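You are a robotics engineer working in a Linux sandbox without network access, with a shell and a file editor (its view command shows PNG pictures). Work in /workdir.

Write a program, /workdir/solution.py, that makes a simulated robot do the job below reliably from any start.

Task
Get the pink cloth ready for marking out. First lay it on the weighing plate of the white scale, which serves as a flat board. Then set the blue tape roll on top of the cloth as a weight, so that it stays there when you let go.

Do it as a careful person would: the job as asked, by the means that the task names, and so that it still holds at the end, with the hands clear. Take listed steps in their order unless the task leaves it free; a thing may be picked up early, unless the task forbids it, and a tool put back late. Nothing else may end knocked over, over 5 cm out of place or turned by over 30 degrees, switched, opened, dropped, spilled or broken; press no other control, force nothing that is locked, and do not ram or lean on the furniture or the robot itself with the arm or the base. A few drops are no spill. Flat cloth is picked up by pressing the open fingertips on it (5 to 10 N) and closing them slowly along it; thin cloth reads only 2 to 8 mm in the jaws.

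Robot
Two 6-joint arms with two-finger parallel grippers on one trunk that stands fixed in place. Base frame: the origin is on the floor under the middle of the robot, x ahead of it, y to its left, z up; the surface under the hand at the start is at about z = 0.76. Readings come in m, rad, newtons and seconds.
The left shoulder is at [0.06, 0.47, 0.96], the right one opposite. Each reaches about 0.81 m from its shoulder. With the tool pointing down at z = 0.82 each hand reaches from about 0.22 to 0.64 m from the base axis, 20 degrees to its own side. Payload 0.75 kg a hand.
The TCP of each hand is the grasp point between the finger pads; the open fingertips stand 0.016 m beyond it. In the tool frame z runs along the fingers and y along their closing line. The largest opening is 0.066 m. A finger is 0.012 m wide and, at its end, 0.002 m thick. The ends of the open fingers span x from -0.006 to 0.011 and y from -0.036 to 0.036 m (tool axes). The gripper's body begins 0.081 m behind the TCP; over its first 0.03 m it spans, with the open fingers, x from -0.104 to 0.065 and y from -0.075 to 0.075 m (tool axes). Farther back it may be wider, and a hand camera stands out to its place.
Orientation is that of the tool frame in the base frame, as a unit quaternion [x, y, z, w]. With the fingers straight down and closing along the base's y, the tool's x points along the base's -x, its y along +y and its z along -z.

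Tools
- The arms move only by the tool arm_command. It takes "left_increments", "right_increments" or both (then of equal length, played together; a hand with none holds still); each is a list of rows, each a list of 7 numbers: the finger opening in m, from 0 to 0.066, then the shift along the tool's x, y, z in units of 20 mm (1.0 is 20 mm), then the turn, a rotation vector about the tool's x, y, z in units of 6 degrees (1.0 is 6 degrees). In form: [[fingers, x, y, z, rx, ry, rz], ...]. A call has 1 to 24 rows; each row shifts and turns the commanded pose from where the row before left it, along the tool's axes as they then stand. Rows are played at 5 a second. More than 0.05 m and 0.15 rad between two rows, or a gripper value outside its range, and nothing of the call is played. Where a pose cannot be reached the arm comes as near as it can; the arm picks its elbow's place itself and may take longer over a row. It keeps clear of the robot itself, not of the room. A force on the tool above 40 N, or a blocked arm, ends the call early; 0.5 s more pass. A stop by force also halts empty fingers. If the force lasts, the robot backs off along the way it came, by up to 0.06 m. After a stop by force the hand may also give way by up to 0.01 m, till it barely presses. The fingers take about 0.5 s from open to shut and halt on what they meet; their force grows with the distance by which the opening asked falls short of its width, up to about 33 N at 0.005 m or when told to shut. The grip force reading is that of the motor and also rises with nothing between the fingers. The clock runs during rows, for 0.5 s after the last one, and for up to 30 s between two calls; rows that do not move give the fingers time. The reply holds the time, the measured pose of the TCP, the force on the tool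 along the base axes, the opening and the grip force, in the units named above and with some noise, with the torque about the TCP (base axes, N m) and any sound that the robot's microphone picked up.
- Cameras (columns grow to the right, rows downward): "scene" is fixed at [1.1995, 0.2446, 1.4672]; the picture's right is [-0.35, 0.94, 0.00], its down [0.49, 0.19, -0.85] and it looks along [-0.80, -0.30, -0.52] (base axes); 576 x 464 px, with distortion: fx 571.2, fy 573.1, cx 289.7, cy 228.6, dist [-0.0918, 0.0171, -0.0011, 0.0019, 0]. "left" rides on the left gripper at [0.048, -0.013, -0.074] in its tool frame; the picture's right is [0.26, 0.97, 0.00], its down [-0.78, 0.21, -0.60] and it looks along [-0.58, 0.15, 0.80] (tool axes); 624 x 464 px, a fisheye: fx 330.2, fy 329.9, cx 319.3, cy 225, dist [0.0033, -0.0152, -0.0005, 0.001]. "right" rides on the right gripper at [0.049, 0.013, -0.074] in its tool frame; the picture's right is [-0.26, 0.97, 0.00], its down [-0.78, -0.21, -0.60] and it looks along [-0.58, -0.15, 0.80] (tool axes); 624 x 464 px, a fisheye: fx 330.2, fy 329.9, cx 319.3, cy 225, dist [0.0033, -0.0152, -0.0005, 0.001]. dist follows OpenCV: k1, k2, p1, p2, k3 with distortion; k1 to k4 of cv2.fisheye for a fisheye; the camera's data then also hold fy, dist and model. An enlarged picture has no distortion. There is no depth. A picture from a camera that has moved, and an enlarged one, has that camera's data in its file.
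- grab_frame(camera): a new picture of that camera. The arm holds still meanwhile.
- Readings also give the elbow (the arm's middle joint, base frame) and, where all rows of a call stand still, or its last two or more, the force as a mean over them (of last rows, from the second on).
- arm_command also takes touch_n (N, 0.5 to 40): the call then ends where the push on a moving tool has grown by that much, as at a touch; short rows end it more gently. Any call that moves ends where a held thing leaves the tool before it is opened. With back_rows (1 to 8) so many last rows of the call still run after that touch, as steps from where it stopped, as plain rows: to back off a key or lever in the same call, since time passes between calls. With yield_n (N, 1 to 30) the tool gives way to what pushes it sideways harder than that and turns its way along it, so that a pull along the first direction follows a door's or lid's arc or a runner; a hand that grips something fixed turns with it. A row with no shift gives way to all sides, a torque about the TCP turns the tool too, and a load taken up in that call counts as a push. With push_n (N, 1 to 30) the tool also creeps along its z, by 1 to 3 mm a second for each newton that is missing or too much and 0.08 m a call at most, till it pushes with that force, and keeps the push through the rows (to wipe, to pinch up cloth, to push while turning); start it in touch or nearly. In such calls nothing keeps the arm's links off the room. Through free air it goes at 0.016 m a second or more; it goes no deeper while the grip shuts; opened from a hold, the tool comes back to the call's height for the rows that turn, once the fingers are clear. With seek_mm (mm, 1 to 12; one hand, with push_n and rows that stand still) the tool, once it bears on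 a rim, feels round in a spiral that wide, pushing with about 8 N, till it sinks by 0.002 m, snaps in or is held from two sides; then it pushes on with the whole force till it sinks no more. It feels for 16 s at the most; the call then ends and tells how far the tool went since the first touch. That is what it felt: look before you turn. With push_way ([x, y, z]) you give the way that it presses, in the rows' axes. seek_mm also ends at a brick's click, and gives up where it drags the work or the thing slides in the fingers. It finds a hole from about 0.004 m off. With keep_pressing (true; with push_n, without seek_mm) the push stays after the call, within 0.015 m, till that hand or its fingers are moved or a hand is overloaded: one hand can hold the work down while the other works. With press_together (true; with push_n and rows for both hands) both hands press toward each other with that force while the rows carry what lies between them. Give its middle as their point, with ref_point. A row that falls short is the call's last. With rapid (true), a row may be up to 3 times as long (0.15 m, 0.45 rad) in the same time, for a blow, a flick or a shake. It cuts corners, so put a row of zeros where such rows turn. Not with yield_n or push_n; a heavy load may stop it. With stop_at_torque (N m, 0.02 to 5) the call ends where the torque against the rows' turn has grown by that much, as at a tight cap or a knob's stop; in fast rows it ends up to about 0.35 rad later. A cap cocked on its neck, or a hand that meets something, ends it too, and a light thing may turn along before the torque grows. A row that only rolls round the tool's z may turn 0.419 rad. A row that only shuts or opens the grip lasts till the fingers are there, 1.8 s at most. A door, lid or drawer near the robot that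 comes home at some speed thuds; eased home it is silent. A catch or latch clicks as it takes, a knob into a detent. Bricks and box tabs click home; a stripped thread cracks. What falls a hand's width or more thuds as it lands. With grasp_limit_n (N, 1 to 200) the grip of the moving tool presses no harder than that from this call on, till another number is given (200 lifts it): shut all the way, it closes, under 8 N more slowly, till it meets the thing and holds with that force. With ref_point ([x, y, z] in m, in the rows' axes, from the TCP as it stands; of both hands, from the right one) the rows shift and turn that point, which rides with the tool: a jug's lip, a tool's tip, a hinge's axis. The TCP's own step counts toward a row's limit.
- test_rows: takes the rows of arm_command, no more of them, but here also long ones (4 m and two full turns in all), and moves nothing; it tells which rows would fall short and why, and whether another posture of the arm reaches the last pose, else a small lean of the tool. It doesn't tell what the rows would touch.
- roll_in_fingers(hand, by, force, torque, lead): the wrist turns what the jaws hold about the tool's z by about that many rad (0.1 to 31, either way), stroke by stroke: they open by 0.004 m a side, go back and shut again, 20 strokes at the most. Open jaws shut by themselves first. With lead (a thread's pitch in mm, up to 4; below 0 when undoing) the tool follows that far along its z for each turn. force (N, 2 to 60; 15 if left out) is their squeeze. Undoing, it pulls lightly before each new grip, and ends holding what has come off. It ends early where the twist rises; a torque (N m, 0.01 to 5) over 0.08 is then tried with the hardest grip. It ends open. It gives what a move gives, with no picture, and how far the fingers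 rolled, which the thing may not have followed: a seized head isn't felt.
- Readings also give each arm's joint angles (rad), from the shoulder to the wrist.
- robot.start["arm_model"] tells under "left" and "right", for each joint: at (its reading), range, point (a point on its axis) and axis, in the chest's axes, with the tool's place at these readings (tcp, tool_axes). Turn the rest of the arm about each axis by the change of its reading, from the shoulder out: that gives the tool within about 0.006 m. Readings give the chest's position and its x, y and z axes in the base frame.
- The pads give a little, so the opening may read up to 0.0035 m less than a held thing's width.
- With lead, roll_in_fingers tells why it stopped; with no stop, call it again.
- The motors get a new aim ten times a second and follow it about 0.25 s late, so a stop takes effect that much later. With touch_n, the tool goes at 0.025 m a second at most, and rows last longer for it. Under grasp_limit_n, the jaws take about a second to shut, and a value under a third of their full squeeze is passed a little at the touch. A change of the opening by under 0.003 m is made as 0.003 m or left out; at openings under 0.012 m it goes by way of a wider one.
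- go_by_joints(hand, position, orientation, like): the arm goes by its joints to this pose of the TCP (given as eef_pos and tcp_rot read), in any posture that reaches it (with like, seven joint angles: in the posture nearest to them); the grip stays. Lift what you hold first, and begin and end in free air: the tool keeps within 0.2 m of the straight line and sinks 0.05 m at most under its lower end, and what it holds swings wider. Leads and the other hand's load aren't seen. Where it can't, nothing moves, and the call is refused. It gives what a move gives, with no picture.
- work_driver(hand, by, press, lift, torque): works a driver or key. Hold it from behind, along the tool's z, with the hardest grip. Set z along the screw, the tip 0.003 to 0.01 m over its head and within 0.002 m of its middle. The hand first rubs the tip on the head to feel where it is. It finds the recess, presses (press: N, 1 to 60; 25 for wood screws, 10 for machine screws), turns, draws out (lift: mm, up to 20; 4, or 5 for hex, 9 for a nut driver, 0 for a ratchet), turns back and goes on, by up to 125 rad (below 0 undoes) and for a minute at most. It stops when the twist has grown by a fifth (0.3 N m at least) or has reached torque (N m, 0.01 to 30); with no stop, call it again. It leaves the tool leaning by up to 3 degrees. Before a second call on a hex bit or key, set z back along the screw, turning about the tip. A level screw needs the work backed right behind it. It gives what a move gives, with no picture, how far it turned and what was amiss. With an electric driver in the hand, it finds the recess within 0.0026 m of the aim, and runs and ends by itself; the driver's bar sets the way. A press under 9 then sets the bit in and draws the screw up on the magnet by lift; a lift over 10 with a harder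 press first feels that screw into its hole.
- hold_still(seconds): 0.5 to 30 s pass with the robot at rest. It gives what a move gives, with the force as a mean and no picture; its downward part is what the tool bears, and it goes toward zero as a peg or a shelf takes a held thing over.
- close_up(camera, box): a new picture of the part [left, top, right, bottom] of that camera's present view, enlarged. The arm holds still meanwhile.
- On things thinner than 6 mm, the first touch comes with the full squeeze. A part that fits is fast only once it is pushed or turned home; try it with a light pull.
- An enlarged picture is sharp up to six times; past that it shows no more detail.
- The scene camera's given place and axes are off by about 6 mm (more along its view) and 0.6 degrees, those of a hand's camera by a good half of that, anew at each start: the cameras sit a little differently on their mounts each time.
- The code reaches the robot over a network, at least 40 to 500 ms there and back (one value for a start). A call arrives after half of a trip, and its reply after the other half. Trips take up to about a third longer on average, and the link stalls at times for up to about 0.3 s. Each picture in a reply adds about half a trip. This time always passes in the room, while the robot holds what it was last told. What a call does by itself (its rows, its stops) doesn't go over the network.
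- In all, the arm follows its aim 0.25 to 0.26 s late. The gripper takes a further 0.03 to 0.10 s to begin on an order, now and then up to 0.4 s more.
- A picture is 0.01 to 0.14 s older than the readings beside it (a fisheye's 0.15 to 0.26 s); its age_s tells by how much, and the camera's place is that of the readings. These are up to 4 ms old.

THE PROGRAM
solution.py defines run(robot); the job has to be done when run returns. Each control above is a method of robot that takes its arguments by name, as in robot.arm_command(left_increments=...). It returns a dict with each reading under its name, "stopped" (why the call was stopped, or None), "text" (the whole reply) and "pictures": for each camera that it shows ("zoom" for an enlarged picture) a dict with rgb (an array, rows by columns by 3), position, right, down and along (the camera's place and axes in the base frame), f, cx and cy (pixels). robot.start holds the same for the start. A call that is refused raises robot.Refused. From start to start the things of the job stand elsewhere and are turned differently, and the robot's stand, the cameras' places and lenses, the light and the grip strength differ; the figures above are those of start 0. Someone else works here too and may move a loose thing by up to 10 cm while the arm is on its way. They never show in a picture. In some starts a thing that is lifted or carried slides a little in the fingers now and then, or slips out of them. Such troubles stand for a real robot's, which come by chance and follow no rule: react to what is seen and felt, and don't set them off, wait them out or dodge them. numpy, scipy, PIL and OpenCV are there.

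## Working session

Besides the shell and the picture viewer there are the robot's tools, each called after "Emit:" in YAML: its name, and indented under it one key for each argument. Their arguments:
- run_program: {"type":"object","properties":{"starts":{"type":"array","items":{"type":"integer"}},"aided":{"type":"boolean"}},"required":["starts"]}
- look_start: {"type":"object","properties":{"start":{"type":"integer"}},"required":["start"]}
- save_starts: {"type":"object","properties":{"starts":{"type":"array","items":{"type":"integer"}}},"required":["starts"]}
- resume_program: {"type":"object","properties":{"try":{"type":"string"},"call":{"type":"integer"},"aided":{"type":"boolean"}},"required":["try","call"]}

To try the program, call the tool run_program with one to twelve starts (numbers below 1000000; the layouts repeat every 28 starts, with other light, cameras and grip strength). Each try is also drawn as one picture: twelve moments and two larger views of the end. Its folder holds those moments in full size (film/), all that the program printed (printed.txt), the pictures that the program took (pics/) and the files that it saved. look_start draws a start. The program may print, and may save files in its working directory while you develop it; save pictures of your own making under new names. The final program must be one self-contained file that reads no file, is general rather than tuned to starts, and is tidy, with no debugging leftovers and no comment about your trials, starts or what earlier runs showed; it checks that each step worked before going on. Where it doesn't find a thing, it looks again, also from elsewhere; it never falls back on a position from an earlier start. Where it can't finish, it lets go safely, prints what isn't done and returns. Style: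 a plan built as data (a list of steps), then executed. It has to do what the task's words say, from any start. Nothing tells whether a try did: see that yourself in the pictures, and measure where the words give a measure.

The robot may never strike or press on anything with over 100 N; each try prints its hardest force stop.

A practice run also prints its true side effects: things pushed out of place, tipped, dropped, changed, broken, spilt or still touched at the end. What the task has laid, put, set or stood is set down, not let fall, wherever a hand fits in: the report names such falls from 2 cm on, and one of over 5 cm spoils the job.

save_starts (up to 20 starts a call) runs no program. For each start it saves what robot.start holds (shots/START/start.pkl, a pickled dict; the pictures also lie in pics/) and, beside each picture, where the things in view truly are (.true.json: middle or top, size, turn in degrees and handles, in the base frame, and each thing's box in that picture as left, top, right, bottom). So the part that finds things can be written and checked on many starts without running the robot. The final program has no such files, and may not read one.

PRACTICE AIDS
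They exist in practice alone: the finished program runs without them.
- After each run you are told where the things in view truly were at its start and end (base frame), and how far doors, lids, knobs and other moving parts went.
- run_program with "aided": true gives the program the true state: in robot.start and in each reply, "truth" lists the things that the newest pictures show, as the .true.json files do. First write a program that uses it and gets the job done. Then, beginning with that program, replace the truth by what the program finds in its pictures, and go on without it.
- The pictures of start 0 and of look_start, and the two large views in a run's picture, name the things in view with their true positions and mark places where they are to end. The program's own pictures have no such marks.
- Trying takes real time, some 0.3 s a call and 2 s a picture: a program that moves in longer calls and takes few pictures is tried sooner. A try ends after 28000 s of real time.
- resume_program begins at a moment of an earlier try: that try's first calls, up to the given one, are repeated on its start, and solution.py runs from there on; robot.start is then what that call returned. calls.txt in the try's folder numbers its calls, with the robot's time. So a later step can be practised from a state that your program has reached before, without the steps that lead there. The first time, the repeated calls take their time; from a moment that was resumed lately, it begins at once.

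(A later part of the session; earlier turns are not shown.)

```bash
cd /workdir && cat dev/build.sh && cat dev/p0_head.py && cat dev/p2_hands.py
```

```text
#!/bin/bash
cd /workdir
cat dev/p0_head.py dev/p1_vision.py dev/p2_hands.py dev/p3_job.py > solution.py
[ "$1" = trace ] && cat dev/trace.py >> solution.py
python3 -c "import ast;ast.parse(open('/workdir/solution.py').read())" && wc -l solution.py
"""Lay the pink cloth on the scale's weighing plate, then weigh it down with the tape roll.

The job is the list PLAN at the end of this file. After every piece of work the robot looks at
the bench again and takes up the first step of the plan whose aim does not hold.
"""
from collections import Counter
from contextlib import suppress
from dataclasses import dataclass, replace
from itertools import product
from typing import Callable

import cv2
import numpy as np
from numpy.linalg import norm
from scipy.optimize import least_squares
from scipy.spatial.transform import Rotation

UP = np.array([0.0, 0.0, 1.0])

# The things of the job (m). The scale's own x runs from its display to its far end.
BENCH_Z = 0.76
PLATE_Z = BENCH_Z + 0.018
CLOTH_HEIGHT = 0.020  # at which the heaped cloth shows its outline
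SCALE_HALF = np.array([0.110, 0.085])
SCALE_CORNER, SCALE_LIP = 0.018, 0.005
PLATE_MIDDLE = np.array([0.018, 0.0])
BUTTON_MIDDLE, BUTTON_RADIUS = np.array([-0.086, -0.055]), 0.009
DISPLAY_MIDDLE, DISPLAY_HALF = np.array([-0.086, 0.0]), np.array([0.012, 0.030])
ROLL_RADIUS, ROLL_CORE, ROLL_HOLE, ROLL_HEIGHT = 0.056, 0.0415, 0.038, 0.025
ROLL_WALL = (ROLL_RADIUS + ROLL_HOLE) / 2

# Where things are sought. If the scene camera misses one, the hands wait elsewhere (these are
# the left one's places), and then look at the bench themselves.
SEARCH_AREA = ((0.12, 0.72), (-0.60, 0.60))
SEARCH_CELL = 0.003
PARKING = [(0.30, 0.36), (0.30, 0.62), (0.20, 0.18)]
LOOKOUTS = [(0.40, 0.12), (0.38, -0.12), (0.30, -0.30), (0.38, 0.30), (0.28, 0.0)]

# The robot (m): the gripper's outline in the tool's axes, and the front top edge of the deck.
OPEN = 0.066
WRIST_BACK = 0.20
TIP_EDGE = np.array([0.011, 0.0, 0.016])
GRIPPER_HULL = np.array([[x, y * sign, z] for xs, y, z in (((-0.006, 0.011), 0.036, 0.016),
                                                           ((-0.015, 0.020), 0.050, -0.020),
                                                           ((-0.025, 0.030), 0.063, -0.050),
                                                           ((-0.104, 0.065), 0.075, -0.081),
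                                                           ((-0.104, 0.065), 0.075, -0.111))
                         for x in xs for sign in (-1, 0, 1)])
DECK_X, DECK_Z = 0.19, 0.84
TRAVEL_Z, LOOK_Z = 0.92, 1.0
CREEP = 0.004  # how far the soft arm slides ahead as it comes to bear on something


class Setback(Exception):
    """Something went otherwise than it should; the text says what."""


# ---------------------------------------------------------------- the hands

def tool_axes(yaw, lean):
    """The tool's axes when it points down, leaning by `lean` toward the heading `yaw`."""
    angles = np.stack(np.broadcast_arrays(yaw, -lean), axis=-1)
    return Rotation.from_euler("ZY", angles).as_matrix() * [-1, 1, -1]


def off_deck(position, axes):
    """How far the gripper stays clear of the robot's deck in this pose, or in each of these."""
    hull = position[..., None, :] + GRIPPER_HULL @ np.swapaxes(axes, -1, -2)
    return np.maximum(hull[..., 0] - DECK_X, hull[..., 2] - DECK_Z).min(axis=-1)


class Hand:
    """One arm. The soft joints leave `position` some way off `aim`, the commanded place."""

    def __init__(self, robot, side):
        self.robot, self.side = robot, side
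        self.outward = 1 if side == "left" else -1
        self.shoulder = np.array([0.06, 0.47 * self.outward, 0.96])
        self.read(robot.start)
        self.aim, self.aim_axes = self.position, self.axes
        self.opening = OPEN
        self.parked_at = None

    def read(self, reply):
        self.position = np.array(reply[f"{self.side}_eef_pos"])
        self.axes = Rotation.from_quat(reply[f"{self.side}_tcp_rot"]).as_matrix()
        self.width = reply[f"{self.side}_grip_width"]

    def heading(self, spot):
        x, y = spot - self.shoulder[:2]
        return np.arctan2(y, x)

    def sag(self):
        """How far the tool is below its aim."""
        return self.aim[2] - self.position[2]

    def holds_something(self):
        return self.opening == 0 and self.width > 0.0012

    def move(self, aim, axes=None, stride=0.03, least_rows=1):
        """Move the aim along a straight line, `stride` a row."""
        axes = self.aim_axes if axes is None else axes
        turn = Rotation.from_matrix(self.aim_axes.T @ axes).as_rotvec()
        count = int(np.ceil(max(least_rows, norm(aim - self.aim) / stride, norm(turn) / 0.12)))
        rows = []
        for index in range(count):
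            frame = self.aim_axes @ Rotation.from_rotvec(turn * index / count).as_matrix()
            shift = (aim - self.aim) @ frame / count
            rows.append(np.hstack([self.opening, shift / 0.02, np.degrees(turn) / 6 / count]).tolist())
        self.parked_at = None
        for first in range(0, count, 24):
            reply = self.robot.arm_command(**{f"{self.side}_increments": rows[first:first + 24]})
            self.read(reply)
            if reply["stopped"]:
                self.aim, self.aim_axes = self.position, self.axes
                raise Setback(reply["stopped"])
        self.aim, self.aim_axes = aim, axes

    def set_fingers(self, *openings):
        """Go through these openings one by one, which makes the fingers slow."""
        for self.opening in openings:
            self.move(self.aim, least_rows=2 if self.opening == 0 else 1)

    def rise_to(self, z, stride=0.01):
        """Go straight up till the readings show the TCP at this height."""
        for _ in range(4):
            if self.position[2] < z - 0.004:
                self.move(self.aim + (z - self.position[2]) * UP, stride=stride)

    def lower_to(self, position, axes):
        """Come down on a place; the last stretch makes up for the lag read just above it."""
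        self.move(position + 0.015 * UP, axes, stride=0.01)
        self.move(self.aim + position - self.position, stride=0.005)

    def touch_down(self, lowest_z):
        """Sink in short steps till the tool no longer follows its aim: it then presses with
        some 5 to 10 N. Tells whether that happened before the TCP came to lowest_z."""
        heights = [self.position[2]]
        while heights[-1] > lowest_z + 0.002:
            self.move(self.aim - 0.004 * UP)
            heights.append(self.position[2])
            stalled = len(heights) > 2 and heights[-3] - heights[-1] < 0.003
            if self.sag() < (-0.008 if stalled else -0.022):
                return True
        return False

    def ease_off(self):
        """Bring the aim to the tool's height: it stays where it is, and no longer presses."""
        self.move(self.aim - self.sag() * UP, stride=0.005)

    def travel(self, position, axes):
        """Go to a pose by way of the free air above the bench."""
        if self.position[2] < TRAVEL_Z - 0.02:
            self.move(at_height(self.aim, TRAVEL_Z), stride=0.015)
        if position[2] < TRAVEL_Z:
            self.move(at_height(position, TRAVEL_Z), axes)
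            self.move(position, stride=0.012)
        else:
            self.move(position, axes)

    def park(self, place=PARKING[0]):
        if self.parked_at != place:
            position = np.array([place[0], place[1] * self.outward, LOOK_Z])
            self.travel(position, tool_axes(-0.4 * self.outward, 0))
            self.parked_at = place

    def view(self):
        self.read(self.robot.hold_still(seconds=0.5))
        return View(self.robot.grab_frame(camera=self.side)["pictures"][self.side], self.position)

    def view_from_above(self, spot):
        way = spot - self.shoulder[:2]
        station = self.shoulder[:2] + way / norm(way) * min(norm(way) - 0.06, 0.48)
        self.travel(at_height(station, LOOK_Z), tool_axes(self.heading(spot), 0))
        return self.view()

    def let_go(self):
        """Set down whatever the fingers hold where they are, open them and go up."""
        if self.holds_something():
            self.ease_off()
            self.touch_down(BENCH_Z + 0.018)
            self.ease_off()
        if self.opening == 0:
            self.set_fingers(0.025, 0.04)
        self.rise_to(TRAVEL_Z)


# ---------------------------------------------------------------- choosing a grip

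@dataclass
class Grip:
    """How a hand holds a thing: the tool's lean, where along the closing line the thing's
    middle lies, and the tool's heading at the start and at the end of the move."""
    hand: Hand
    lean: float
    side: float
    start_yaw: float = 0.0
    end_yaw: float = 0.0
    cost: float = 0.0

    def pose(self, spot, tip_z, yaw):
        """The TCP and tool axes for the thing's middle at spot and the fingertips at tip_z."""
        axes = tool_axes(yaw, self.lean)
        return at_height(spot - (axes @ [0, self.side, 0.008])[..., :2], self.tcp_z(tip_z)), axes

    def tcp_z(self, tip_z):
        return tip_z + TIP_EDGE @ [np.sin(self.lean), 0, np.cos(self.lean)]

    def spot(self):
        """Where the held thing's middle is by the readings."""
        return (self.hand.position + self.hand.axes @ [0, self.side, 0.008])[:2]

    def best_yaw(self, spot, scale):
        """The heading that least stretches the arm and best keeps it off things, and its cost."""
        swings = np.radians(range(-100, 101, 4))
        yaws = self.hand.heading(spot) + swings
        position, axes = self.pose(spot, BENCH_Z, yaws)
        stretch = norm(position - WRIST_BACK * axes[..., 2] - self.hand.shoulder, axis=1)
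        tips = position[:, None] + np.linspace(-0.036, 0.036, 5)[:, None] * axes[:, None, :, 1]
        off_button = norm(scale.local(tips) - BUTTON_MIDDLE, axis=-1).min(axis=1)
        cost = (0.3 * swings ** 2 + 1000 * np.maximum(stretch - 0.52, 0) ** 2
                + 1000 * np.maximum(stretch - 0.57, 0)
                + 150 * np.maximum(0.03 - off_deck(position, axes), 0)
                + 400 * np.maximum(0.03 - off_button, 0))
        if self.side and not scale.bears(spot):
            # The outer finger needs bare bench: off the scale, yet not toward unknown things.
            outer = -np.sign(self.side) * axes[:, :2, 1]
            away = (spot - scale.middle) / norm(spot - scale.middle)
            cost += 200 * np.maximum(0.012 - scale.beyond(spot + 0.085 * outer), 0)
            cost += 4 * np.maximum(outer @ away - 0.5, 0)
        return yaws[cost.argmin()], cost.min()


def choose_grip(hands, sides, start, end, scale):
    """The easiest grip for taking a thing from start to end."""
    options = []
    for hand, lean, side in product(hands, np.radians(range(0, 37, 2)), sides):
        grip = Grip(hand, lean, side)
        grip.start_yaw, start_cost = grip.best_yaw(start, scale)
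        grip.end_yaw, end_cost = grip.best_yaw(end, scale)
        grip.cost = start_cost + end_cost + 8 * lean ** 2 + 0.3 * (grip.end_yaw - grip.start_yaw) ** 2
        options.append(grip)
    return min(options, key=lambda option: option.cost)
```

```bash
cd /workdir && cat dev/p3_job.py && cat dev/trace.py
```

```text
# ---------------------------------------------------------------- the job

@dataclass(frozen=True)
class Handling:
    """How a kind of thing is handled."""
    name: str
    radius: float
    sides: tuple        # where along the closing line its middle may lie
    stand_off: tuple    # from where the hand looks at it, from the grip in the tool's axes
    trust: float        # how much that look counts against the survey
    scatter: float      # how far the two may differ if it has not been moved
    opening: float
    widths: tuple       # what the jaws read when they hold it


CLOTH = Handling("cloth", radius=0.075, sides=(0,), stand_off=(0.03, 0, -0.11), trust=0.3,
                 scatter=0.042, opening=OPEN, widths=(0.0012, 0.025))
ROLL = Handling("roll", radius=ROLL_RADIUS, sides=(-ROLL_WALL, ROLL_WALL),
                stand_off=(0, 0, -0.065), trust=1.0, scatter=0.025, opening=0.055,
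                widths=(0.011, 0.026))


class Job:
    """What is known of the bench, and the move in hand."""

    def __init__(self, robot):
        self.robot = robot
        self.hands = [Hand(robot, "left"), Hand(robot, "right")]
        self.known = {}
        self.drift = np.zeros(2)
        self.tries = Counter()
        self.kind = self.goal = self.grip = None

    @property
    def scale(self):
        return self.known["scale"]

    @property
    def cloth(self):
        return self.known["cloth"]

    @property
    def roll(self):
        return self.known["roll"]

    def make_way_for(self, hand):
        for other in self.hands:
            if other is not hand:
                other.park()

    def scene_view(self):
        return View(self.robot.grab_frame(camera="scene")["pictures"]["scene"])

    def view_from_above(self, spot):
        hand = min(self.hands, key=lambda hand: norm(spot - hand.shoulder[:2]))
        self.make_way_for(hand)
        return hand.view_from_above(spot)

    def views(self):
        """Pictures of the bench from one place after another."""
        for place in PARKING:
            for hand in self.hands:
                hand.park(place)
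            yield self.scene_view()
        for spot in LOOKOUTS:
            yield self.view_from_above(np.array(spot))

    def survey(self):
        """Find all three things afresh."""
        found, doubtful = {}, dict(FINDERS)
        for view in self.views():
            for name, (find, sure) in list(doubtful.items()):
                thing = find(view, self.known | found)
                if thing and (name not in found or thing.score > found[name].score):
                    found[name] = thing
                if thing and thing.score >= sure:
                    del doubtful[name]
            if not doubtful:
                break
        missing = [name for name in FINDERS if name not in found]
        if missing:
            raise Setback("not found: the " + " and the ".join(missing))
        self.known = self.measure_at_scale(found)

    def measure_at_scale(self, found):
        """Look at the scale from close by, and measure everything against it."""
        view = self.view_from_above(found["scale"].plate())
        scale = find_scale(view, found)
        if scale is None or norm(scale.middle - found["scale"].middle) > 0.04:
            raise Setback("the scale is not where it was seen")
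        scale = fit_scale(view, scale, found["scale"], (0.008, 0.008, 0.01))
        view.settle()
        self.drift = scale.middle - found["scale"].middle
        things = {"scale": scale}
        for name in ("cloth", "roll"):
            find, sure = FINDERS[name]
            things[name] = replace(found[name], middle=found[name].middle + self.drift)
            close = find(view, things) if scale.bears(things[name].middle) else None
            if close and close.score >= sure:
                things[name] = close
        return things

    def roll_is_on_cloth(self):
        return norm(self.roll.middle - self.cloth.middle) < 0.075

    def level(self, spot):
        """The height of what bears a thing at this spot."""
        return PLATE_Z if self.scale.bears(spot) else BENCH_Z

    def grip_pose(self, above=0.0):
        """The pose in which the hand takes the thing, or so much above it."""
        thing = self.known[self.kind.name]
        tip_z = self.level(thing.middle)
        if self.kind is ROLL:
            to_wall = self.grip.pose(thing.middle, 0, self.grip.start_yaw)[0][:2] - thing.middle
            # On the cloth the grip is shallow, lest the fingers take the cloth along.
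            depth = 0.013 if self.roll_is_on_cloth() else 0.019
            tip_z = thing.top_z + thing.slope @ to_wall - depth
        return self.grip.pose(thing.middle, tip_z + above, self.grip.start_yaw)

    def goal_pose(self, above):
        """The pose at the goal with the fingertips so much above what bears the thing."""
        return self.grip.pose(self.goal, self.level(self.goal) + above, self.grip.end_yaw)

    def spare_spot(self):
        """A free place beside the scale, from which a hand can take the thing to the plate."""
        thing, other = (self.cloth, ROLL) if self.kind is CLOTH else (self.roll, CLOTH)
        toward_robot = np.array([self.scale.middle[0], -1.0])
        spots = [self.scale.beside(toward_robot, self.kind.radius + gap, along)
                 for gap in (0.02, 0.05) for along in (0.0, -0.04, -0.08)]

        def cost(spot):
            room = norm(spot - self.known[other.name].middle) - other.radius - self.kind.radius
            return 500 * max(-room, 0) + sum(
                choose_grip(self.hands, self.kind.sides, start, end, self.scale).cost
                for start, end in ((thing.middle, spot), (spot, self.scale.plate())))

        return min(spots, key=cost)

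    def plan_grip(self):
        """Choose hand and grip. Where no hand reaches both ends, go part of the way first."""
        start = self.known[self.kind.name].middle
        self.grip = choose_grip(self.hands, self.kind.sides, start, self.goal, self.scale)
        if self.grip.cost > 9:
            self.goal = self.spare_spot()
            self.grip = choose_grip(self.hands, self.kind.sides, start, self.goal, self.scale)
        if self.grip.cost > 25:
            raise Setback(f"no hand can safely take the {self.kind.name} where it lies")

    def check_hold(self):
        least, most = self.kind.widths
        if not least < self.grip.hand.width < most:
            raise Setback(f"the {self.kind.name} is not in the fingers")


# ---------------------------------------------------------------- the pieces of work

def reach_for(job):
    """Bring a hand up to the thing, and look from there that it lies where it is expected."""
    name, higher = job.kind.name, 0.0
    find, _ = FINDERS[name]
    for _ in range(4):
        job.plan_grip()
        hand = job.grip.hand
        job.make_way_for(hand)
        position, axes = job.grip_pose(above=higher)
        hand.opening = job.kind.opening
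        hand.travel(position + axes @ job.kind.stand_off, axes)
        expected, seen = job.known[name], find(hand.view(), job.known)
        if seen is None:
            higher += 0.05
            continue
        offset = seen.middle - expected.middle
        if norm(offset) < job.kind.scatter:
            # A small offset is largely the readings' own error, which holds at the goal too.
            job.known[name] = replace(seen, middle=expected.middle + job.kind.trust * offset)
            job.goal = job.goal + job.kind.trust * offset / 2
            return
        job.known[name], higher = seen, 0.0
    raise Setback(f"the {name} is not where it was seen")


def pinch_cloth(job):
    """Press the open fingertips on the cloth and close them slowly along it."""
    hand = job.grip.hand
    hand.move(*job.grip_pose(above=0.065), stride=0.012)
    hand.lower_to(*job.grip_pose(above=0.018))
    if not hand.touch_down(job.grip_pose(above=-0.025)[0][2]):
        raise Setback("the fingertips found nothing to press the cloth on")
    hand.set_fingers(0.05, 0.035, 0.02, 0)
    job.check_hold()


def draw_cloth_free(job):
    """Draw the cloth low toward the robot first, in case its far hem is caught under the rail."""
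    hand = job.grip.hand
    if job.scale.bears(job.cloth.middle):
        return
    start = at_height(hand.position, job.grip.tcp_z(BENCH_Z + 0.055))
    hand.move(start, stride=0.01)
    aim = start
    for length in np.linspace(0.03, 0.14, 12):
        if off_deck(start - [length, 0, hand.sag()], hand.aim_axes) > 0.015:
            aim = start - [length, 0, 0]
        with suppress(Setback):
            hand.move(aim, stride=0.004, least_rows=3)
        job.check_hold()
        if length > 0.065 and hand.position[0] - aim[0] < 0.006:
            return
    raise Setback("the cloth does not come free")


def grip_roll(job):
    """Come down astride the roll's wall and close on it."""
    hand = job.grip.hand
    hand.lower_to(*job.grip_pose(above=0.027))
    depth_z = job.grip_pose()[0][2]
    if hand.touch_down(depth_z) and hand.position[2] > depth_z + 0.007:
        raise Setback("a finger met something before it was astride the roll")
    hand.set_fingers(0.04, 0.028, 0)
    job.check_hold()


def carry_height(job, spot):
    """The fingertips' height on the way: low, so that a thing that slips out falls little."""
    if job.kind is CLOTH:
        return BENCH_Z + 0.072
    over_cloth = np.interp(norm(spot - job.cloth.middle), (0.115, 0.155), (0.036, 0))
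    return BENCH_Z + 0.047 + over_cloth


def carry(job):
    """Carry the thing to its goal; onto or off the scale by its side, away from the button."""
    grip, hand, scale = job.grip, job.grip.hand, job.scale
    path = [grip.spot(), job.goal]
    outside = [spot for spot in path if not scale.bears(spot)]
    if len(outside) == 1:
        path.insert(1, scale.beside(outside[0], 0.06))
    marks = np.cumsum([0, *norm(np.diff(path, axis=0), axis=1)])
    hand.rise_to(grip.tcp_z(carry_height(job, path[0])))
    for part in np.linspace(0, 1, int(marks[-1] / 0.04) + 2)[1:]:
        job.check_hold()
        spot = np.array([np.interp(part * marks[-1], marks, line) for line in np.transpose(path)])
        yaw = grip.start_yaw + part * (grip.end_yaw - grip.start_yaw)
        position, axes = grip.pose(spot, carry_height(job, spot), yaw)
        hand.move(position + hand.sag() * UP, axes, stride=0.014)
        hand.rise_to(position[2])
    job.check_hold()


def follow_scale(job):
    """See that the scale still stands under the hand, and go after it if it has been moved.
    The hand hides much of it, so only a clear sight of it well away from its place counts."""
    if not job.scale.bears(job.goal):
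        return
    last = replace(job.scale, middle=job.scale.middle - job.drift)
    scale = find_scale(job.scene_view(), {"scale": last})
    if scale is None or scale.score < 1 or norm(scale.middle - last.middle) < 0.05:
        return
    scale.middle = scale.middle + job.drift
    job.goal = scale.place(job.scale.local(job.goal))
    job.cloth.middle = scale.place(job.scale.local(job.cloth.middle))
    job.known["scale"] = scale
    grip = job.grip
    yaw, cost = grip.best_yaw(job.goal, scale)
    if cost > 12:
        job.goal = scale.beside(grip.hand.shoulder, job.kind.radius + 0.02)
        yaw, cost = grip.best_yaw(job.goal, scale)
    grip.start_yaw, grip.end_yaw = grip.end_yaw, yaw
    carry(job)


def lay_cloth(job):
    hand = job.grip.hand
    hand.lower_to(*job.goal_pose(above=0.009))
    hand.set_fingers(0.02, 0.035, 0.05, OPEN)
    hand.rise_to(TRAVEL_Z)


def set_down_roll(job):
    """Lower the roll till it bears, and only then let go."""
    hand = job.grip.hand
    position, axes = job.goal_pose(above=0.036)
    hand.lower_to(position - CREEP * at_height(turned(job.grip.end_yaw)[:, 0], 0), axes)
    job.check_hold()
    if not hand.touch_down(job.goal_pose(above=-0.025)[0][2]):
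        raise Setback("the roll found nothing to rest on")
    hand.ease_off()
    hand.set_fingers(0.028, 0.04)
    hand.rise_to(TRAVEL_Z)


# ---------------------------------------------------------------- the plan

def cloth_is_laid(job):
    """The cloth lies about the plate's middle. The roll's weight may spread it to one side."""
    slack = 0.018 + 0.007 * job.tries["cloth"] + 0.013 * job.roll_is_on_cloth()
    return norm(job.cloth.middle - job.scale.plate()) < min(slack, 0.045)


def roll_is_out_of_the_way(job):
    return cloth_is_laid(job) or not (job.scale.bears(job.roll.middle) or job.roll_is_on_cloth())


def roll_is_set(job):
    """The roll lies level, with the cloth's middle inside its hole."""
    slack = min(0.022 + 0.005 * job.tries["roll"], ROLL_HOLE)
    return norm(job.roll.middle - job.cloth.middle) < slack and norm(job.roll.slope) < 0.25


@dataclass(frozen=True)
class Step:
    aim: str
    holds: Callable
    kind: Handling
    goal: Callable
    work: tuple


PLAN = [
    Step("the tape roll is out of the cloth's way", roll_is_out_of_the_way, ROLL, Job.spare_spot,
         (reach_for, grip_roll, carry, set_down_roll)),
    Step("the cloth lies on the weighing plate", cloth_is_laid, CLOTH, lambda job: job.scale.plate(),
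         (reach_for, pinch_cloth, draw_cloth_free, carry, follow_scale, lay_cloth)),
    Step("the tape roll rests on the cloth", roll_is_set, ROLL, lambda job: job.cloth.middle,
         (reach_for, grip_roll, carry, follow_scale, set_down_roll)),
]
MOST_ROUNDS = 16


def make_safe(job, action):
    """Have each hand do this, trying again if it is stopped on the way."""
    for hand in job.hands:
        for _ in range(3):
            try:
                action(hand)
                break
            except (Setback, job.robot.Refused) as trouble:
                print(f"The {hand.side} hand was held up: {trouble}")


def run(robot):
    job = Job(robot)
    undone = PLAN[1:]
    for rounds_left in range(MOST_ROUNDS, -1, -1):
        try:
            job.survey()
            undone = [step for step in PLAN if not step.holds(job)]
            if not undone or not rounds_left:
                break
            step = undone[0]
            print(f"Working so that {step.aim}.")
            job.kind = step.kind
            job.goal = step.goal(job)
            for work in step.work:
                work(job)
            job.tries[step.kind.name] += 1
        except (Setback, robot.Refused) as trouble:
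            print(f"Setback: {trouble}")
            make_safe(job, Hand.let_go)
    make_safe(job, Hand.park)
    for step in undone:
        print(f"Not done: {step.aim}.")
    if not undone:
        print("Done: the cloth lies on the plate with the tape roll on it.")


# ---- development tracing (not part of the final program)
def _traced(run0=run):
    import pickle, time
    np.set_printoptions(precision=4, suppress=True, linewidth=220)
    N = {'scale': 'kitchen scale', 'cloth': 'pink cloth', 'roll': 'masking tape'}
    def run(robot):
        f = open('trace.txt', 'w'); T = {}; log = []; state = {'tag': ''}
        def out(*a): __import__('builtins').print(*a, file=f, flush=True)
        def note(rep):
            tr = rep.get('truth')
            if tr:
                for t in (tr['things'] if isinstance(tr, dict) else tr): T[t['name']] = t
        note(robot.start)
        class Proxy:
            start = robot.start; Refused = robot.Refused
            def __getattr__(s, n):
                def call(**kw):
                    rep = getattr(robot, n)(**kw); note(rep)
                    if n == 'grab_frame': log.append([state['tag'], kw['camera'], rep['pictures'][kw['camera']], dict(T), None])
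                    else: state['last'] = rep
                    if n == 'grab_frame' and kw['camera'] != 'scene': log[-1][4] = state['last'][kw['camera'] + '_eef_pos']
                    return rep
                return call
        move0 = Hand.move
        def move(s, aim, *a, **k):
            try: move0(s, aim, *a, **k)
            finally:
                r = state.get('last', robot.start)
                out(f"  {state['tag']:14s} t={r['clock']:.1f} {s.side[0]} p={s.position} lag={np.round((s.position-aim)*1000,1)} F={r[s.side+'_wrist_force']} w={s.width} {r['stopped'] or ''}")
        Hand.move = move
        def err(n, x):
            if x is None: return f'{n} -'
            e = np.round((x.middle - T[N[n]]['centre'][:2]) * 1000, 1) if N[n] in T else x.middle
            return f"{n} {e} s={x.score:.2f}" + (f" z={x.top_z:.3f} sl={np.round(np.degrees(x.slope),1)}" if n == 'roll' else '')
        for n, (fn, sure) in list(FINDERS.items()):
            def g(view, known, fn=fn, n=n):
                x = fn(view, known); out('    see', log[-1][1], err(n, x), np.round(view.error[:3]*1000), np.round(np.degrees(view.error[3:]),1)); return x
            FINDERS[n] = (g, sure)
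        globals()['find_scale'] = FINDERS['scale'][0]
        survey0 = Job.survey
        def survey(job):
            state['tag'] = 'survey'; survey0(job)
            out('SURVEY', ' | '.join(err(n, x) for n, x in job.known.items()))
            out('  est cloth-plate', np.round((job.cloth.middle - job.scale.plate()) * 1000), 'roll-cloth', np.round((job.roll.middle - job.cloth.middle) * 1000))
            if T:
                c, k, pan = T['pink cloth'], T['masking tape'], np.array(T['kitchen scale pan']['top'])
                out('  TRUE cloth-plate', np.round((c['centre'] - pan) * 1000), 'open', c['lies_open'], 'roll-cloth', np.round((np.array(k['centre']) - c['centre']) * 1000), 'tilt', k['tilt'], 'corners', np.round((np.array(c['corners']) - pan) * 1000).tolist())
        Job.survey = survey
        def wrap(fn):
            def w(job):
                state['tag'] = fn.__name__; fn(job)
                if fn.__name__ == 'reach_for':
                    g = job.grip; out('GRIP', g.hand.side, np.round(np.degrees([g.lean, g.start_yaw, g.end_yaw])), g.side, round(g.cost, 1), err(job.kind.name, job.known[job.kind.name]))
                if HOVER and fn.__name__ == 'carry':
                    state['tag'] = 'hover_' + job.kind.name; job.grip.hand.view(); Proxy().grab_frame(camera='scene')
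                    log[-2].append(dict(known={k: vars(v).copy() for k, v in job.known.items()}, spot=job.grip.spot(), goal=job.goal, axes=job.grip.hand.axes, side=job.grip.side, lean=job.grip.lean))
                if T and fn.__name__ in ('grip_roll', 'carry', 'pinch_cloth', 'draw_cloth_free') and DEEP:
                    Proxy().grab_frame(camera='scene'); t = T[N[job.kind.name]]
                    out('HELD', fn.__name__, np.round((t['centre'][:2] - job.grip.spot()) * 1000), t['centre'][2], t.get('foot_top_z'), t.get('tilt'))
            return w
        PLAN[:] = [replace(s, work=tuple(wrap(w) for w in s.work)) for s in PLAN]
        mode = MODES.get(tuple(np.round(T['masking tape']['centre'][:2], 2))) if T else None
        out('MODE', mode); cnt = Counter()
        if mode == 'aside':
            laid0 = cloth_is_laid
            def laid(job):
                if job.tries['roll'] and job.tries['cloth'] < 2: return False
                return laid0(job)
            globals()['cloth_is_laid'] = laid; PLAN[1] = replace(PLAN[1], holds=laid)
        if mode == 'moved':
            def shifted(w):
                def f(job):
                    w(job); cnt[job.kind.name] += 1
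                    if cnt[job.kind.name] == 1:
                        d = np.array([0.0, 0.07]) if job.kind is CLOTH else np.array([0.06, 0.02])
                        job.scale.middle = job.scale.middle + d; job.goal = job.goal + d
                        if job.kind is ROLL: job.cloth.middle = job.cloth.middle + d
                return f
            PLAN[1:] = [replace(s, work=(shifted(s.work[0]),) + s.work[1:]) for s in PLAN[1:]]
        if mode == 'letgo':
            hold0 = Job.check_hold
            def hold(job):
                hold0(job)
                if state['tag'] == 'carry':
                    cnt[job.kind.name] += 1
                    if cnt[job.kind.name] == 3: raise Setback('test')
            Job.check_hold = hold
        if mode == 'parking':
            scene0 = Job.scene_view
            def scene(job):
                v = scene0(job); cnt['s'] += 1
                if cnt['s'] <= 3 or cnt['s'] == 5: v.pink = v.blue = v.seen = v.pink * 0
                return v
            Job.scene_view = scene
        if mode == 'relay':
            grip0 = choose_grip
            def cg(hands, sides, start, end, scale):
                g = grip0(hands, sides, start, end, scale)
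                if norm(end - scale.plate()) < 0.03 and norm(start - end) > 0.205 and __import__('sys')._getframe(1).f_code.co_name == 'plan_grip': g.cost += 9
                return g
            globals()['choose_grip'] = cg
        import builtins
        def pr(*a): builtins.print(*a); out('>>>', *a)
        globals()['print'] = pr
        try: run0(Proxy())
        finally: pickle.dump(log, open('log.pkl', 'wb'))
    return run
DEEP = False
MODES = {(0.34, -0.05): 'aside', (0.26, -0.11): 'aside', (0.33, -0.15): 'moved', (0.32, -0.01): 'moved', (0.29, -0.06): 'letgo', (0.3, -0.21): 'parking', (0.32, -0.18): 'relay', (0.26, -0.12): 'relay', (0.26, -0.13): 'relay'}
HOVER = False
run = _traced()
```

```bash
cd /workdir && cat dev/p1_vision.py
```

```text
# ---------------------------------------------------------------- pictures

def turned(angle):
    """The matrix of a turn in the plane."""
    return np.array([[np.cos(angle), -np.sin(angle)], [np.sin(angle), np.cos(angle)]])


def at_height(xy, z):
    xy = np.asarray(xy, float)[..., :2]
    return np.concatenate([xy, np.full(xy.shape[:-1] + (1,), z)], axis=-1)


def spokes(count):
    """Unit vectors spread evenly round a circle."""
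    angles = np.linspace(0, 2 * np.pi, count, endpoint=False)
    return np.stack([np.cos(angles), np.sin(angles)], axis=-1)


def disc(radius):
    return cv2.getStructuringElement(cv2.MORPH_ELLIPSE, (2 * radius + 1, 2 * radius + 1))


GRID = np.stack(np.meshgrid(*(np.arange(*span, SEARCH_CELL) for span in SEARCH_AREA),
                            indexing="ij"), axis=-1)


class View:
    """A picture, split into colour layers, and the camera that took it.

    A hand's camera is some way off its given pose. `error` (a shift, and a turn about the TCP)
    holds the best estimate of that, `doubt` its likely size. The fixed one is taken as given.
    """

    def __init__(self, picture, tcp=None):
        self.lens = {key: picture[key] for key in ("f", "fy", "cx", "cy", "dist", "model")}
        self.position = np.array(picture["position"], float)
        axes = np.array([picture[key] for key in ("right", "down", "along")], float).T
        self.axes = Rotation.from_matrix(axes).as_matrix()
        self.pivot = self.position if tcp is None else np.array(tcp, float)
        self.error = self.likely_error = np.zeros(6)
        self.doubt = np.repeat([0.005, 0.045], 3)
        if tcp is None:
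            self.settle()

        rgb = cv2.GaussianBlur(picture["rgb"].astype(np.float32), (0, 0), 0.8) + 4
        grey = rgb.mean(axis=2)
        red, blue = np.log(rgb[..., 0] / rgb[..., 1]), np.log(rgb[..., 2] / rgb[..., 1])
        neutral = (abs(red) < 0.17) & (abs(blue) < 0.2) & (rgb.max(axis=2) < 254)
        neutral &= grey >= 0.6 * np.percentile(grey[neutral], 95)
        red, blue = red - np.median(red[neutral]), blue - np.median(blue[neutral])
        grey /= np.percentile(grey[neutral], 75)
        is_pink = (red > 0.1) & (blue > 0.07) & (abs(red - blue - 0.07) < 0.11) & (grey > 0.22)
        is_blue = (blue > 0.2) & (blue - red > 0.38) & (grey > 0.1)
        self.pink = cv2.morphologyEx(is_pink.astype(np.float32), cv2.MORPH_OPEN, disc(1))
        self.blue = cv2.GaussianBlur(is_blue.astype(np.float32), (0, 0), 1.0)
        self.light = np.log(grey)
        self.green = -(red + blue) / 2
        # Broad dark patches are the robot or the picture's rim: nothing is known behind them.
        dark = ((grey < 0.36) & ~is_blue & ~is_pink).astype(np.float32)
        dark = cv2.morphologyEx(dark, cv2.MORPH_OPEN, disc(7 if tcp is None else 11))
        self.seen = 1 - cv2.dilate(dark, disc(3))

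    def settle(self):
        """Take the camera's pose as known from now on."""
        self.likely_error, self.doubt = self.error, np.full(6, 1e-4)

    def eye(self):
        """Where the camera is, by the best estimate."""
        turn = Rotation.from_rotvec(self.error[3:])
        return self.pivot + self.error[:3] + turn.apply(self.position - self.pivot)

    def project(self, points, error=None):
        """The pixels of points given in the base frame."""
        error = self.error if error is None else error
        turn = Rotation.from_rotvec(error[3:]).as_matrix()
        local = ((points - self.pivot - error[:3]) @ turn + self.pivot - self.position) @ self.axes
        x, y, z = np.moveaxis(local, -1, 0)
        k = self.lens["dist"]
        angle = np.arctan2(np.hypot(x, y), z)
        if self.lens["model"] == "fisheye":
            bent = angle * np.polyval([k[3], k[2], k[1], k[0], 1], angle ** 2)
            gain = bent / np.maximum(np.hypot(x, y), 1e-9)
            u, v = x * gain, y * gain
            widest = 1.4
        else:
            x, y = x / np.maximum(z, 1e-3), y / np.maximum(z, 1e-3)
            r2 = x * x + y * y
            gain = np.polyval([k[4], k[1], k[0], 1], r2)
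            u = x * gain + 2 * k[2] * x * y + k[3] * (r2 + 2 * x * x)
            v = y * gain + 2 * k[3] * x * y + k[2] * (r2 + 2 * y * y)
            widest = 0.9
        pixels = np.stack([self.lens["f"] * u + self.lens["cx"],
                           self.lens["fy"] * v + self.lens["cy"]], axis=-1)
        return np.where((angle < widest)[..., None], pixels, -1000.0)

    def sample(self, points, *layers):
        """The layers' values at a 2-D array of points; 0 outside the picture."""
        pixels = self.project(points).astype(np.float32)
        return [cv2.remap(layer, pixels, None, cv2.INTER_LINEAR) for layer in layers]


def fit_outline(view, layer, usable, least_step, outline, guess, expected, doubt, ranges):
    """Fit a thing's pose, and the camera's error, to the edges where `layer` falls off.

    outline(pose) gives points on the thing's outline and the ways outward from them. Edges
    are sought within each of `ranges` in turn, beginning at `guess`; the pose is held to
    `expected` within about `doubt`. Returns the pose and updates view.error.
    """
    pose = np.array(guess, float)
    prior = np.concatenate([view.likely_error, expected])
    spread = np.concatenate([view.doubt, doubt])
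    for reach in ranges:
        points, outward = outline(pose)
        offsets = np.linspace(-1.3 * reach, 1.3 * reach, 53)
        lines = points[:, None] + offsets[:, None] * outward[:, None]
        values, valid = view.sample(lines, layer, usable)
        gap = max(1, round(0.0015 / (offsets[1] - offsets[0])))
        steps = np.zeros_like(values)
        steps[:, gap:-gap] = values[:, :-2 * gap] - values[:, 2 * gap:]
        steps[cv2.erode(valid, np.ones((1, 2 * gap + 1))) < 0.9] = 0
        best = np.argmax(steps * (1 - (offsets / offsets[-1]) ** 2 / 2), axis=1)
        found = np.flatnonzero(steps[np.arange(len(best)), best] > least_step)
        if len(found) < 12:
            break
        edges = view.project(lines[found, best[found]])
        tangent = np.cross(outward[found], UP) * 0.001
        along = view.project(points[found] + tangent) - view.project(points[found] - tangent)
        normals = along[:, ::-1] * [1, -1] / (norm(along, axis=1)[:, None] + 1e-9)
        slack = max(1.0, reach / 5 * view.lens["f"] / norm(points.mean(axis=0) - view.position))

        def residuals(state):
            pixels = view.project(outline(state[6:])[0][found], state[:6])
            miss = np.sum((pixels - edges) * normals, axis=1) / slack
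            return np.concatenate([np.sign(miss) * np.sqrt(np.log1p(miss ** 2)) * 0.7,
                                   (state - prior) / spread])

        state = least_squares(residuals, np.concatenate([view.error, pose]), x_scale=spread,
                              max_nfev=25).x
        view.error, pose = state[:6], state[6:]
    return pose


# ---------------------------------------------------------------- the scale

@dataclass
class Scale:
    middle: np.ndarray
    yaw: float
    score: float

    def place(self, local):
        return self.middle + local @ turned(self.yaw).T

    def local(self, points):
        return (points[..., :2] - self.middle) @ turned(self.yaw)

    def plate(self):
        return self.place(PLATE_MIDDLE)

    def beyond(self, points):
        """How far points lie outside the scale's top; below 0 inside."""
        over = abs(self.local(points)) - SCALE_HALF
        return norm(np.maximum(over, 0), axis=-1) + np.minimum(over.max(axis=-1), 0)

    def bears(self, spot):
        """Whether a thing with its middle at this spot rests on the scale."""
        return self.beyond(spot) < 0.035

    def beside(self, spot, gap, along=PLATE_MIDDLE[0]):
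        """The place `gap` off that long side of the scale on which the spot lies."""
        return self.place(np.array([along, np.copysign(SCALE_HALF[1] + gap, self.local(spot)[1])]))


def scale_rim():
    """Points on the rim of the scale's top and their outward normals, in its own frame."""
    straight = SCALE_HALF - SCALE_CORNER
    points, normals = [], []
    for normal in spokes(4).round():
        along = normal[::-1] * straight
        count = round(abs(along).sum() / 0.004)
        points += [normal * SCALE_HALF + part * along for part in np.linspace(-1, 1, count)]
        normals += [normal] * count
    return np.array(points), np.array(normals)


RIM_POINTS, RIM_NORMALS = scale_rim()


def lattice(middle, half, step):
    """Points that cover a rectangle evenly."""
    counts = np.round(2 * np.asarray(half) / step).astype(int)
    lines = [((np.arange(count) + 0.5) / count * 2 - 1) for count in counts]
    return middle + half * np.array(list(product(*lines)))


def scale_signs(view):
    """Maps of the bench that show dark spots, green tints, clutter and sloping brightness."""
    light, green, seen, pink, blue = view.sample(at_height(GRID, PLATE_Z), view.light, view.green,
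                                                 view.seen, view.pink, view.blue)
    free = cv2.erode(((seen > 0.9) & (pink + blue < 0.1)).astype(np.float32), disc(1))
    slope = np.stack(np.gradient(cv2.GaussianBlur(light, (0, 0), 0.7)), axis=-1) * free[..., None]
    steepness = norm(slope, axis=-1)
    depth = cv2.morphologyEx(cv2.GaussianBlur(light, (0, 0), 1.0), cv2.MORPH_BLACKHAT, disc(5))
    spots = np.tanh(cv2.filter2D(depth, -1, disc(3) / disc(3).sum()) / 0.4) * cv2.erode(free, disc(2))
    tint = cv2.GaussianBlur(green, (0, 0), 1.5)
    tint = np.clip(cv2.morphologyEx(tint, cv2.MORPH_TOPHAT, disc(7)) / 0.025, 0, 1) * free
    clutter = np.clip(steepness / 0.05 - 0.5, 0, 1) * cv2.erode(free, disc(3))
    clutter = cv2.GaussianBlur(clutter, (0, 0), 3)
    return spots, tint, clutter, slope / np.hypot(steepness, 0.03)[..., None]


def search_scale(view, near=None):
    """The likeliest place of the scale: a plain, bright rectangle with a dark button and a
    greenish display. Fewer of these signs will do at the place where it was last seen, `near`."""
    spots, tint, clutter, slope = scale_signs(view)
    yaws, favour = np.radians(range(-180, 180, 4)), 0
    if near:
        yaws = near.yaw + np.radians(range(-24, 25, 2))
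        favour = np.interp(norm(GRID - near.middle, axis=-1), (0.03, 0.045), (0.3, 0))

    def mean_at(layer, offsets, pad=50):
        padded = np.pad(layer, pad)
        return sum(padded[i:i + GRID.shape[0], j:j + GRID.shape[1]]
                   for i, j in np.round(offsets / SEARCH_CELL).astype(int) + pad) / len(offsets)

    finds = []
    for yaw in yaws:
        turn = turned(yaw).T
        score = (favour + 0.5 * mean_at(spots, BUTTON_MIDDLE[None] @ turn)
                 + 0.25 * mean_at(tint, lattice(DISPLAY_MIDDLE, DISPLAY_HALF, 0.012) @ turn)
                 - 2.0 * mean_at(clutter, lattice(0.01, (0.06, 0.06), 0.024) @ turn))
        for normal in spokes(4).round():
            falling = np.clip(-slope @ (normal @ turn).astype(np.float32), 0, 1) ** 2
            falling = cv2.GaussianBlur(cv2.dilate(falling, disc(1)), (0, 0), 1.0)
            score += 0.25 * mean_at(falling, RIM_POINTS[RIM_NORMALS @ normal > 0.5][::2] @ turn)
        cell = np.unravel_index(score.argmax(), score.shape)
        finds.append(Scale(GRID[cell], yaw, score[cell]))
    return max(finds, key=lambda scale: scale.score)


def fit_scale(view, guess, expected, doubt):
    """Fit the button and the long sides first, as the short ones are easily mistaken for the
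    edge of a shadow or of the display; then the whole rim."""
    facing = np.sum((guess.local(view.eye()) - RIM_POINTS) * RIM_NORMALS, axis=1) > 0
    shape = np.vstack([at_height(RIM_POINTS, 0) - facing[:, None] * SCALE_LIP * UP,
                       at_height(BUTTON_MIDDLE + BUTTON_RADIUS * spokes(32), 0)])
    outward = at_height(np.vstack([RIM_NORMALS, -spokes(32)]), 0)
    on_short_side = np.concatenate([abs(RIM_NORMALS[:, 0]) > 0.5, np.zeros(32, bool)])
    usable = view.seen * (cv2.dilate(view.pink + view.blue, disc(3)) < 0.1)

    def outline(pose):
        turn = Rotation.from_rotvec(pose[2] * UP).as_matrix().T
        return at_height(pose, PLATE_Z) + shape[part] @ turn, outward[part] @ turn

    pose = [*guess.middle, guess.yaw]
    for part, ranges in ((~on_short_side, (0.008, 0.005)), (slice(None), (0.005, 0.003))):
        pose = fit_outline(view, view.light, usable, 0.035, outline, pose,
                           [*expected.middle, expected.yaw], doubt, ranges)
    return Scale(pose[:2], pose[2], guess.score)


def find_scale(view, known):
    """The scale; None if it is not in view."""
    guess = search_scale(view, known.get("scale"))
    return fit_scale(view, guess, guess, (0.05, 0.05, 0.3)) if guess.score > 0.92 else None


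# ---------------------------------------------------------------- the tape roll

@dataclass
class Roll:
    middle: np.ndarray
    top_z: float
    slope: np.ndarray
    score: float


def search_roll(view, top_z):
    """The likeliest place of a blue ring of the roll's size, and its score."""
    blue, seen = view.sample(at_height(GRID, top_z), view.blue, view.seen)
    widened = cv2.GaussianBlur(cv2.dilate(blue, disc(1)), (0, 0), 0.8)
    steps = np.arange(-20, 21) * SEARCH_CELL
    radius = np.hypot(*np.meshgrid(steps, steps))
    band = (abs(radius - (ROLL_CORE + ROLL_RADIUS) / 2) < 0.004).astype(np.float32)
    hole = (radius < 0.8 * ROLL_HOLE).astype(np.float32)
    score = (cv2.filter2D(widened - 0.5 * seen * (1 - widened), -1, band / band.sum())
             - cv2.filter2D(blue, -1, hole / hole.sum()))
    cell = np.unravel_index(score.argmax(), score.shape)
    return GRID[cell], score[cell]


def find_roll(view, known):
    """The roll, fitted to the outline of its blue tape; None if it is not in view."""
    levels = (BENCH_Z + ROLL_HEIGHT, PLATE_Z + 0.005 + ROLL_HEIGHT)
    finds = [find for find in (search_roll(view, top_z) for top_z in levels) if find[1] > 0.35]
    if not finds:
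        return None
    middles, scores = zip(*finds)
    between = np.mean(middles, axis=0)
    if ("scale" in known and known["scale"].bears(between)
            or "cloth" in known and norm(known["cloth"].middle - between) < 0.075):
        middle, top_z, doubt = middles[-1], levels[-1], (0.05, 0.05, 0.008, 0.12, 0.12)
    else:
        middle, top_z, doubt = middles[0], levels[0], (0.05, 0.05, 0.001, 0.005, 0.005)

    ways = at_height(spokes(72), 0)
    facing = ways[:, :2] @ (view.eye()[:2] - middle) > ROLL_RADIUS
    rim = ways * ROLL_RADIUS - facing[:, None] * ROLL_HEIGHT * UP
    shape, outward = np.vstack([rim, ways * ROLL_CORE]), np.vstack([ways, -ways])

    def outline(pose):
        turn = Rotation.from_rotvec([pose[4], -pose[3], 0]).as_matrix().T
        return pose[:3] + shape @ turn, outward @ turn

    guess = [*middle, top_z, 0, 0]
    pose = fit_outline(view, view.blue, view.seen, 0.25, outline, guess, guess, doubt,
                       (0.012, 0.008, 0.005, 0.004))
    return Roll(pose[:2], pose[2], pose[3:], max(scores))


# ---------------------------------------------------------------- the cloth

@dataclass
class Cloth:
    middle: np.ndarray
    score: float


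def outline_cloth(view, level):
    """The hull of the largest pink patch and of those close to it, which the roll may part from
    it or hide a little of. The score is the share of its border that is in plain view."""
    pink, blue, seen = view.sample(at_height(GRID, level + CLOTH_HEIGHT),
                                   view.pink, view.blue, view.seen)
    _, labels, stats, middles = cv2.connectedComponentsWithStats((pink > 0.5).astype(np.uint8))
    areas = stats[1:, cv2.CC_STAT_AREA] * SEARCH_CELL ** 2
    if areas.max(initial=0) < 0.0008:
        return None
    close = norm(middles[1:] - middles[1 + areas.argmax()], axis=1) * SEARCH_CELL < 0.11
    pieces = np.isin(labels, 1 + np.flatnonzero(close & (areas > 0.0001))).astype(np.uint8)
    pieces |= cv2.dilate(pieces, disc(6)) & (blue > 0.5)
    patch = cv2.fillConvexPoly(pieces.copy(), cv2.convexHull(cv2.findNonZero(pieces)), 1)
    if patch.sum() * SEARCH_CELL ** 2 < 0.003:
        return None
    border = cv2.dilate(patch, disc(2)) > patch
    return Cloth(GRID[patch > 0].mean(axis=0), seen[border].mean())


def find_cloth(view, known):
    """The cloth, on the scale or on the bench; None if it is not in view."""
    cloth = outline_cloth(view, PLATE_Z)
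    if cloth and "scale" in known and known["scale"].bears(cloth.middle):
        return cloth
    return outline_cloth(view, BENCH_Z)


# For each thing: how it is found, and the score from which no second look is needed.
FINDERS = {"scale": (find_scale, 1.0), "cloth": (find_cloth, 0.8), "roll": (find_roll, 0.6)}
```

```bash
cd /workdir && ls runs | tail -30 && python3 - <<'E'
import glob,re,collections,numpy as np
M=collections.defaultdict(list)
for f in sorted(glob.glob('runs/01[2-6]_*/trace.txt')+glob.glob('runs/01[2-6]_*/*/trace.txt')):
    if '_53' in f: continue
    for l in open(f):
        m=re.match(r'\s+(\w+)\s+t=\S+ (\w) p=\[(.*?)\] lag=\[(.*?)\] F=.* w=(\S+) ?(.*)',l)
        if m and not m.group(6).strip():
            M[m.group(1)].append((np.linalg.norm([float(x) for x in m.group(4).split()]),f))
for k,v in M.items():
    a=np.array([x[0] for x in v]); print(k,len(a),np.round(np.percentile(a,[50,90,99,100]),1),max(v)[1])
E
```

```text
014_start19
014_start20
014_start21
014_start22
014_start24
014_start25
014_start26
014_start31
014_start34
014_start42
014_start45
014_start55
015_start101
015_start105
015_start109
015_start110
015_start111
015_start114
015_start115
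015_start117
015_start118
015_start119
016_start117
016_start48
016_start49
016_start52
016_start53
016_start54
016_start59
016_start83
survey 620 [ 4.7  7.  23.7 82. ] runs/016_start53/trace.txt
reach_for 375 [ 6.9  9.9 18.3 57. ] runs/016_start53/trace.txt
pinch_cloth 886 [10.3 16.9 19.  19.6] runs/012_start34/trace.txt
draw_cloth_free 364 [21.8 30.7 36.  44.5] runs/014_start20/trace.txt
carry 931 [11.7 22.  27.4 30.2] runs/015_start105/trace.txt
lay_cloth 506 [  8.4  15.9  31.1 238.2] runs/016_start53/trace.txt
grip_roll 1028 [ 7.4  9.6 19.6 24.4] runs/012_start45/trace.txt
set_down_roll 1162 [ 7.9 16.1 26.3 29.6] runs/015_start111/trace.txt
follow_scale 14 [5.6 8.3 9.  9.1] runs/016_start54/trace.txt
```

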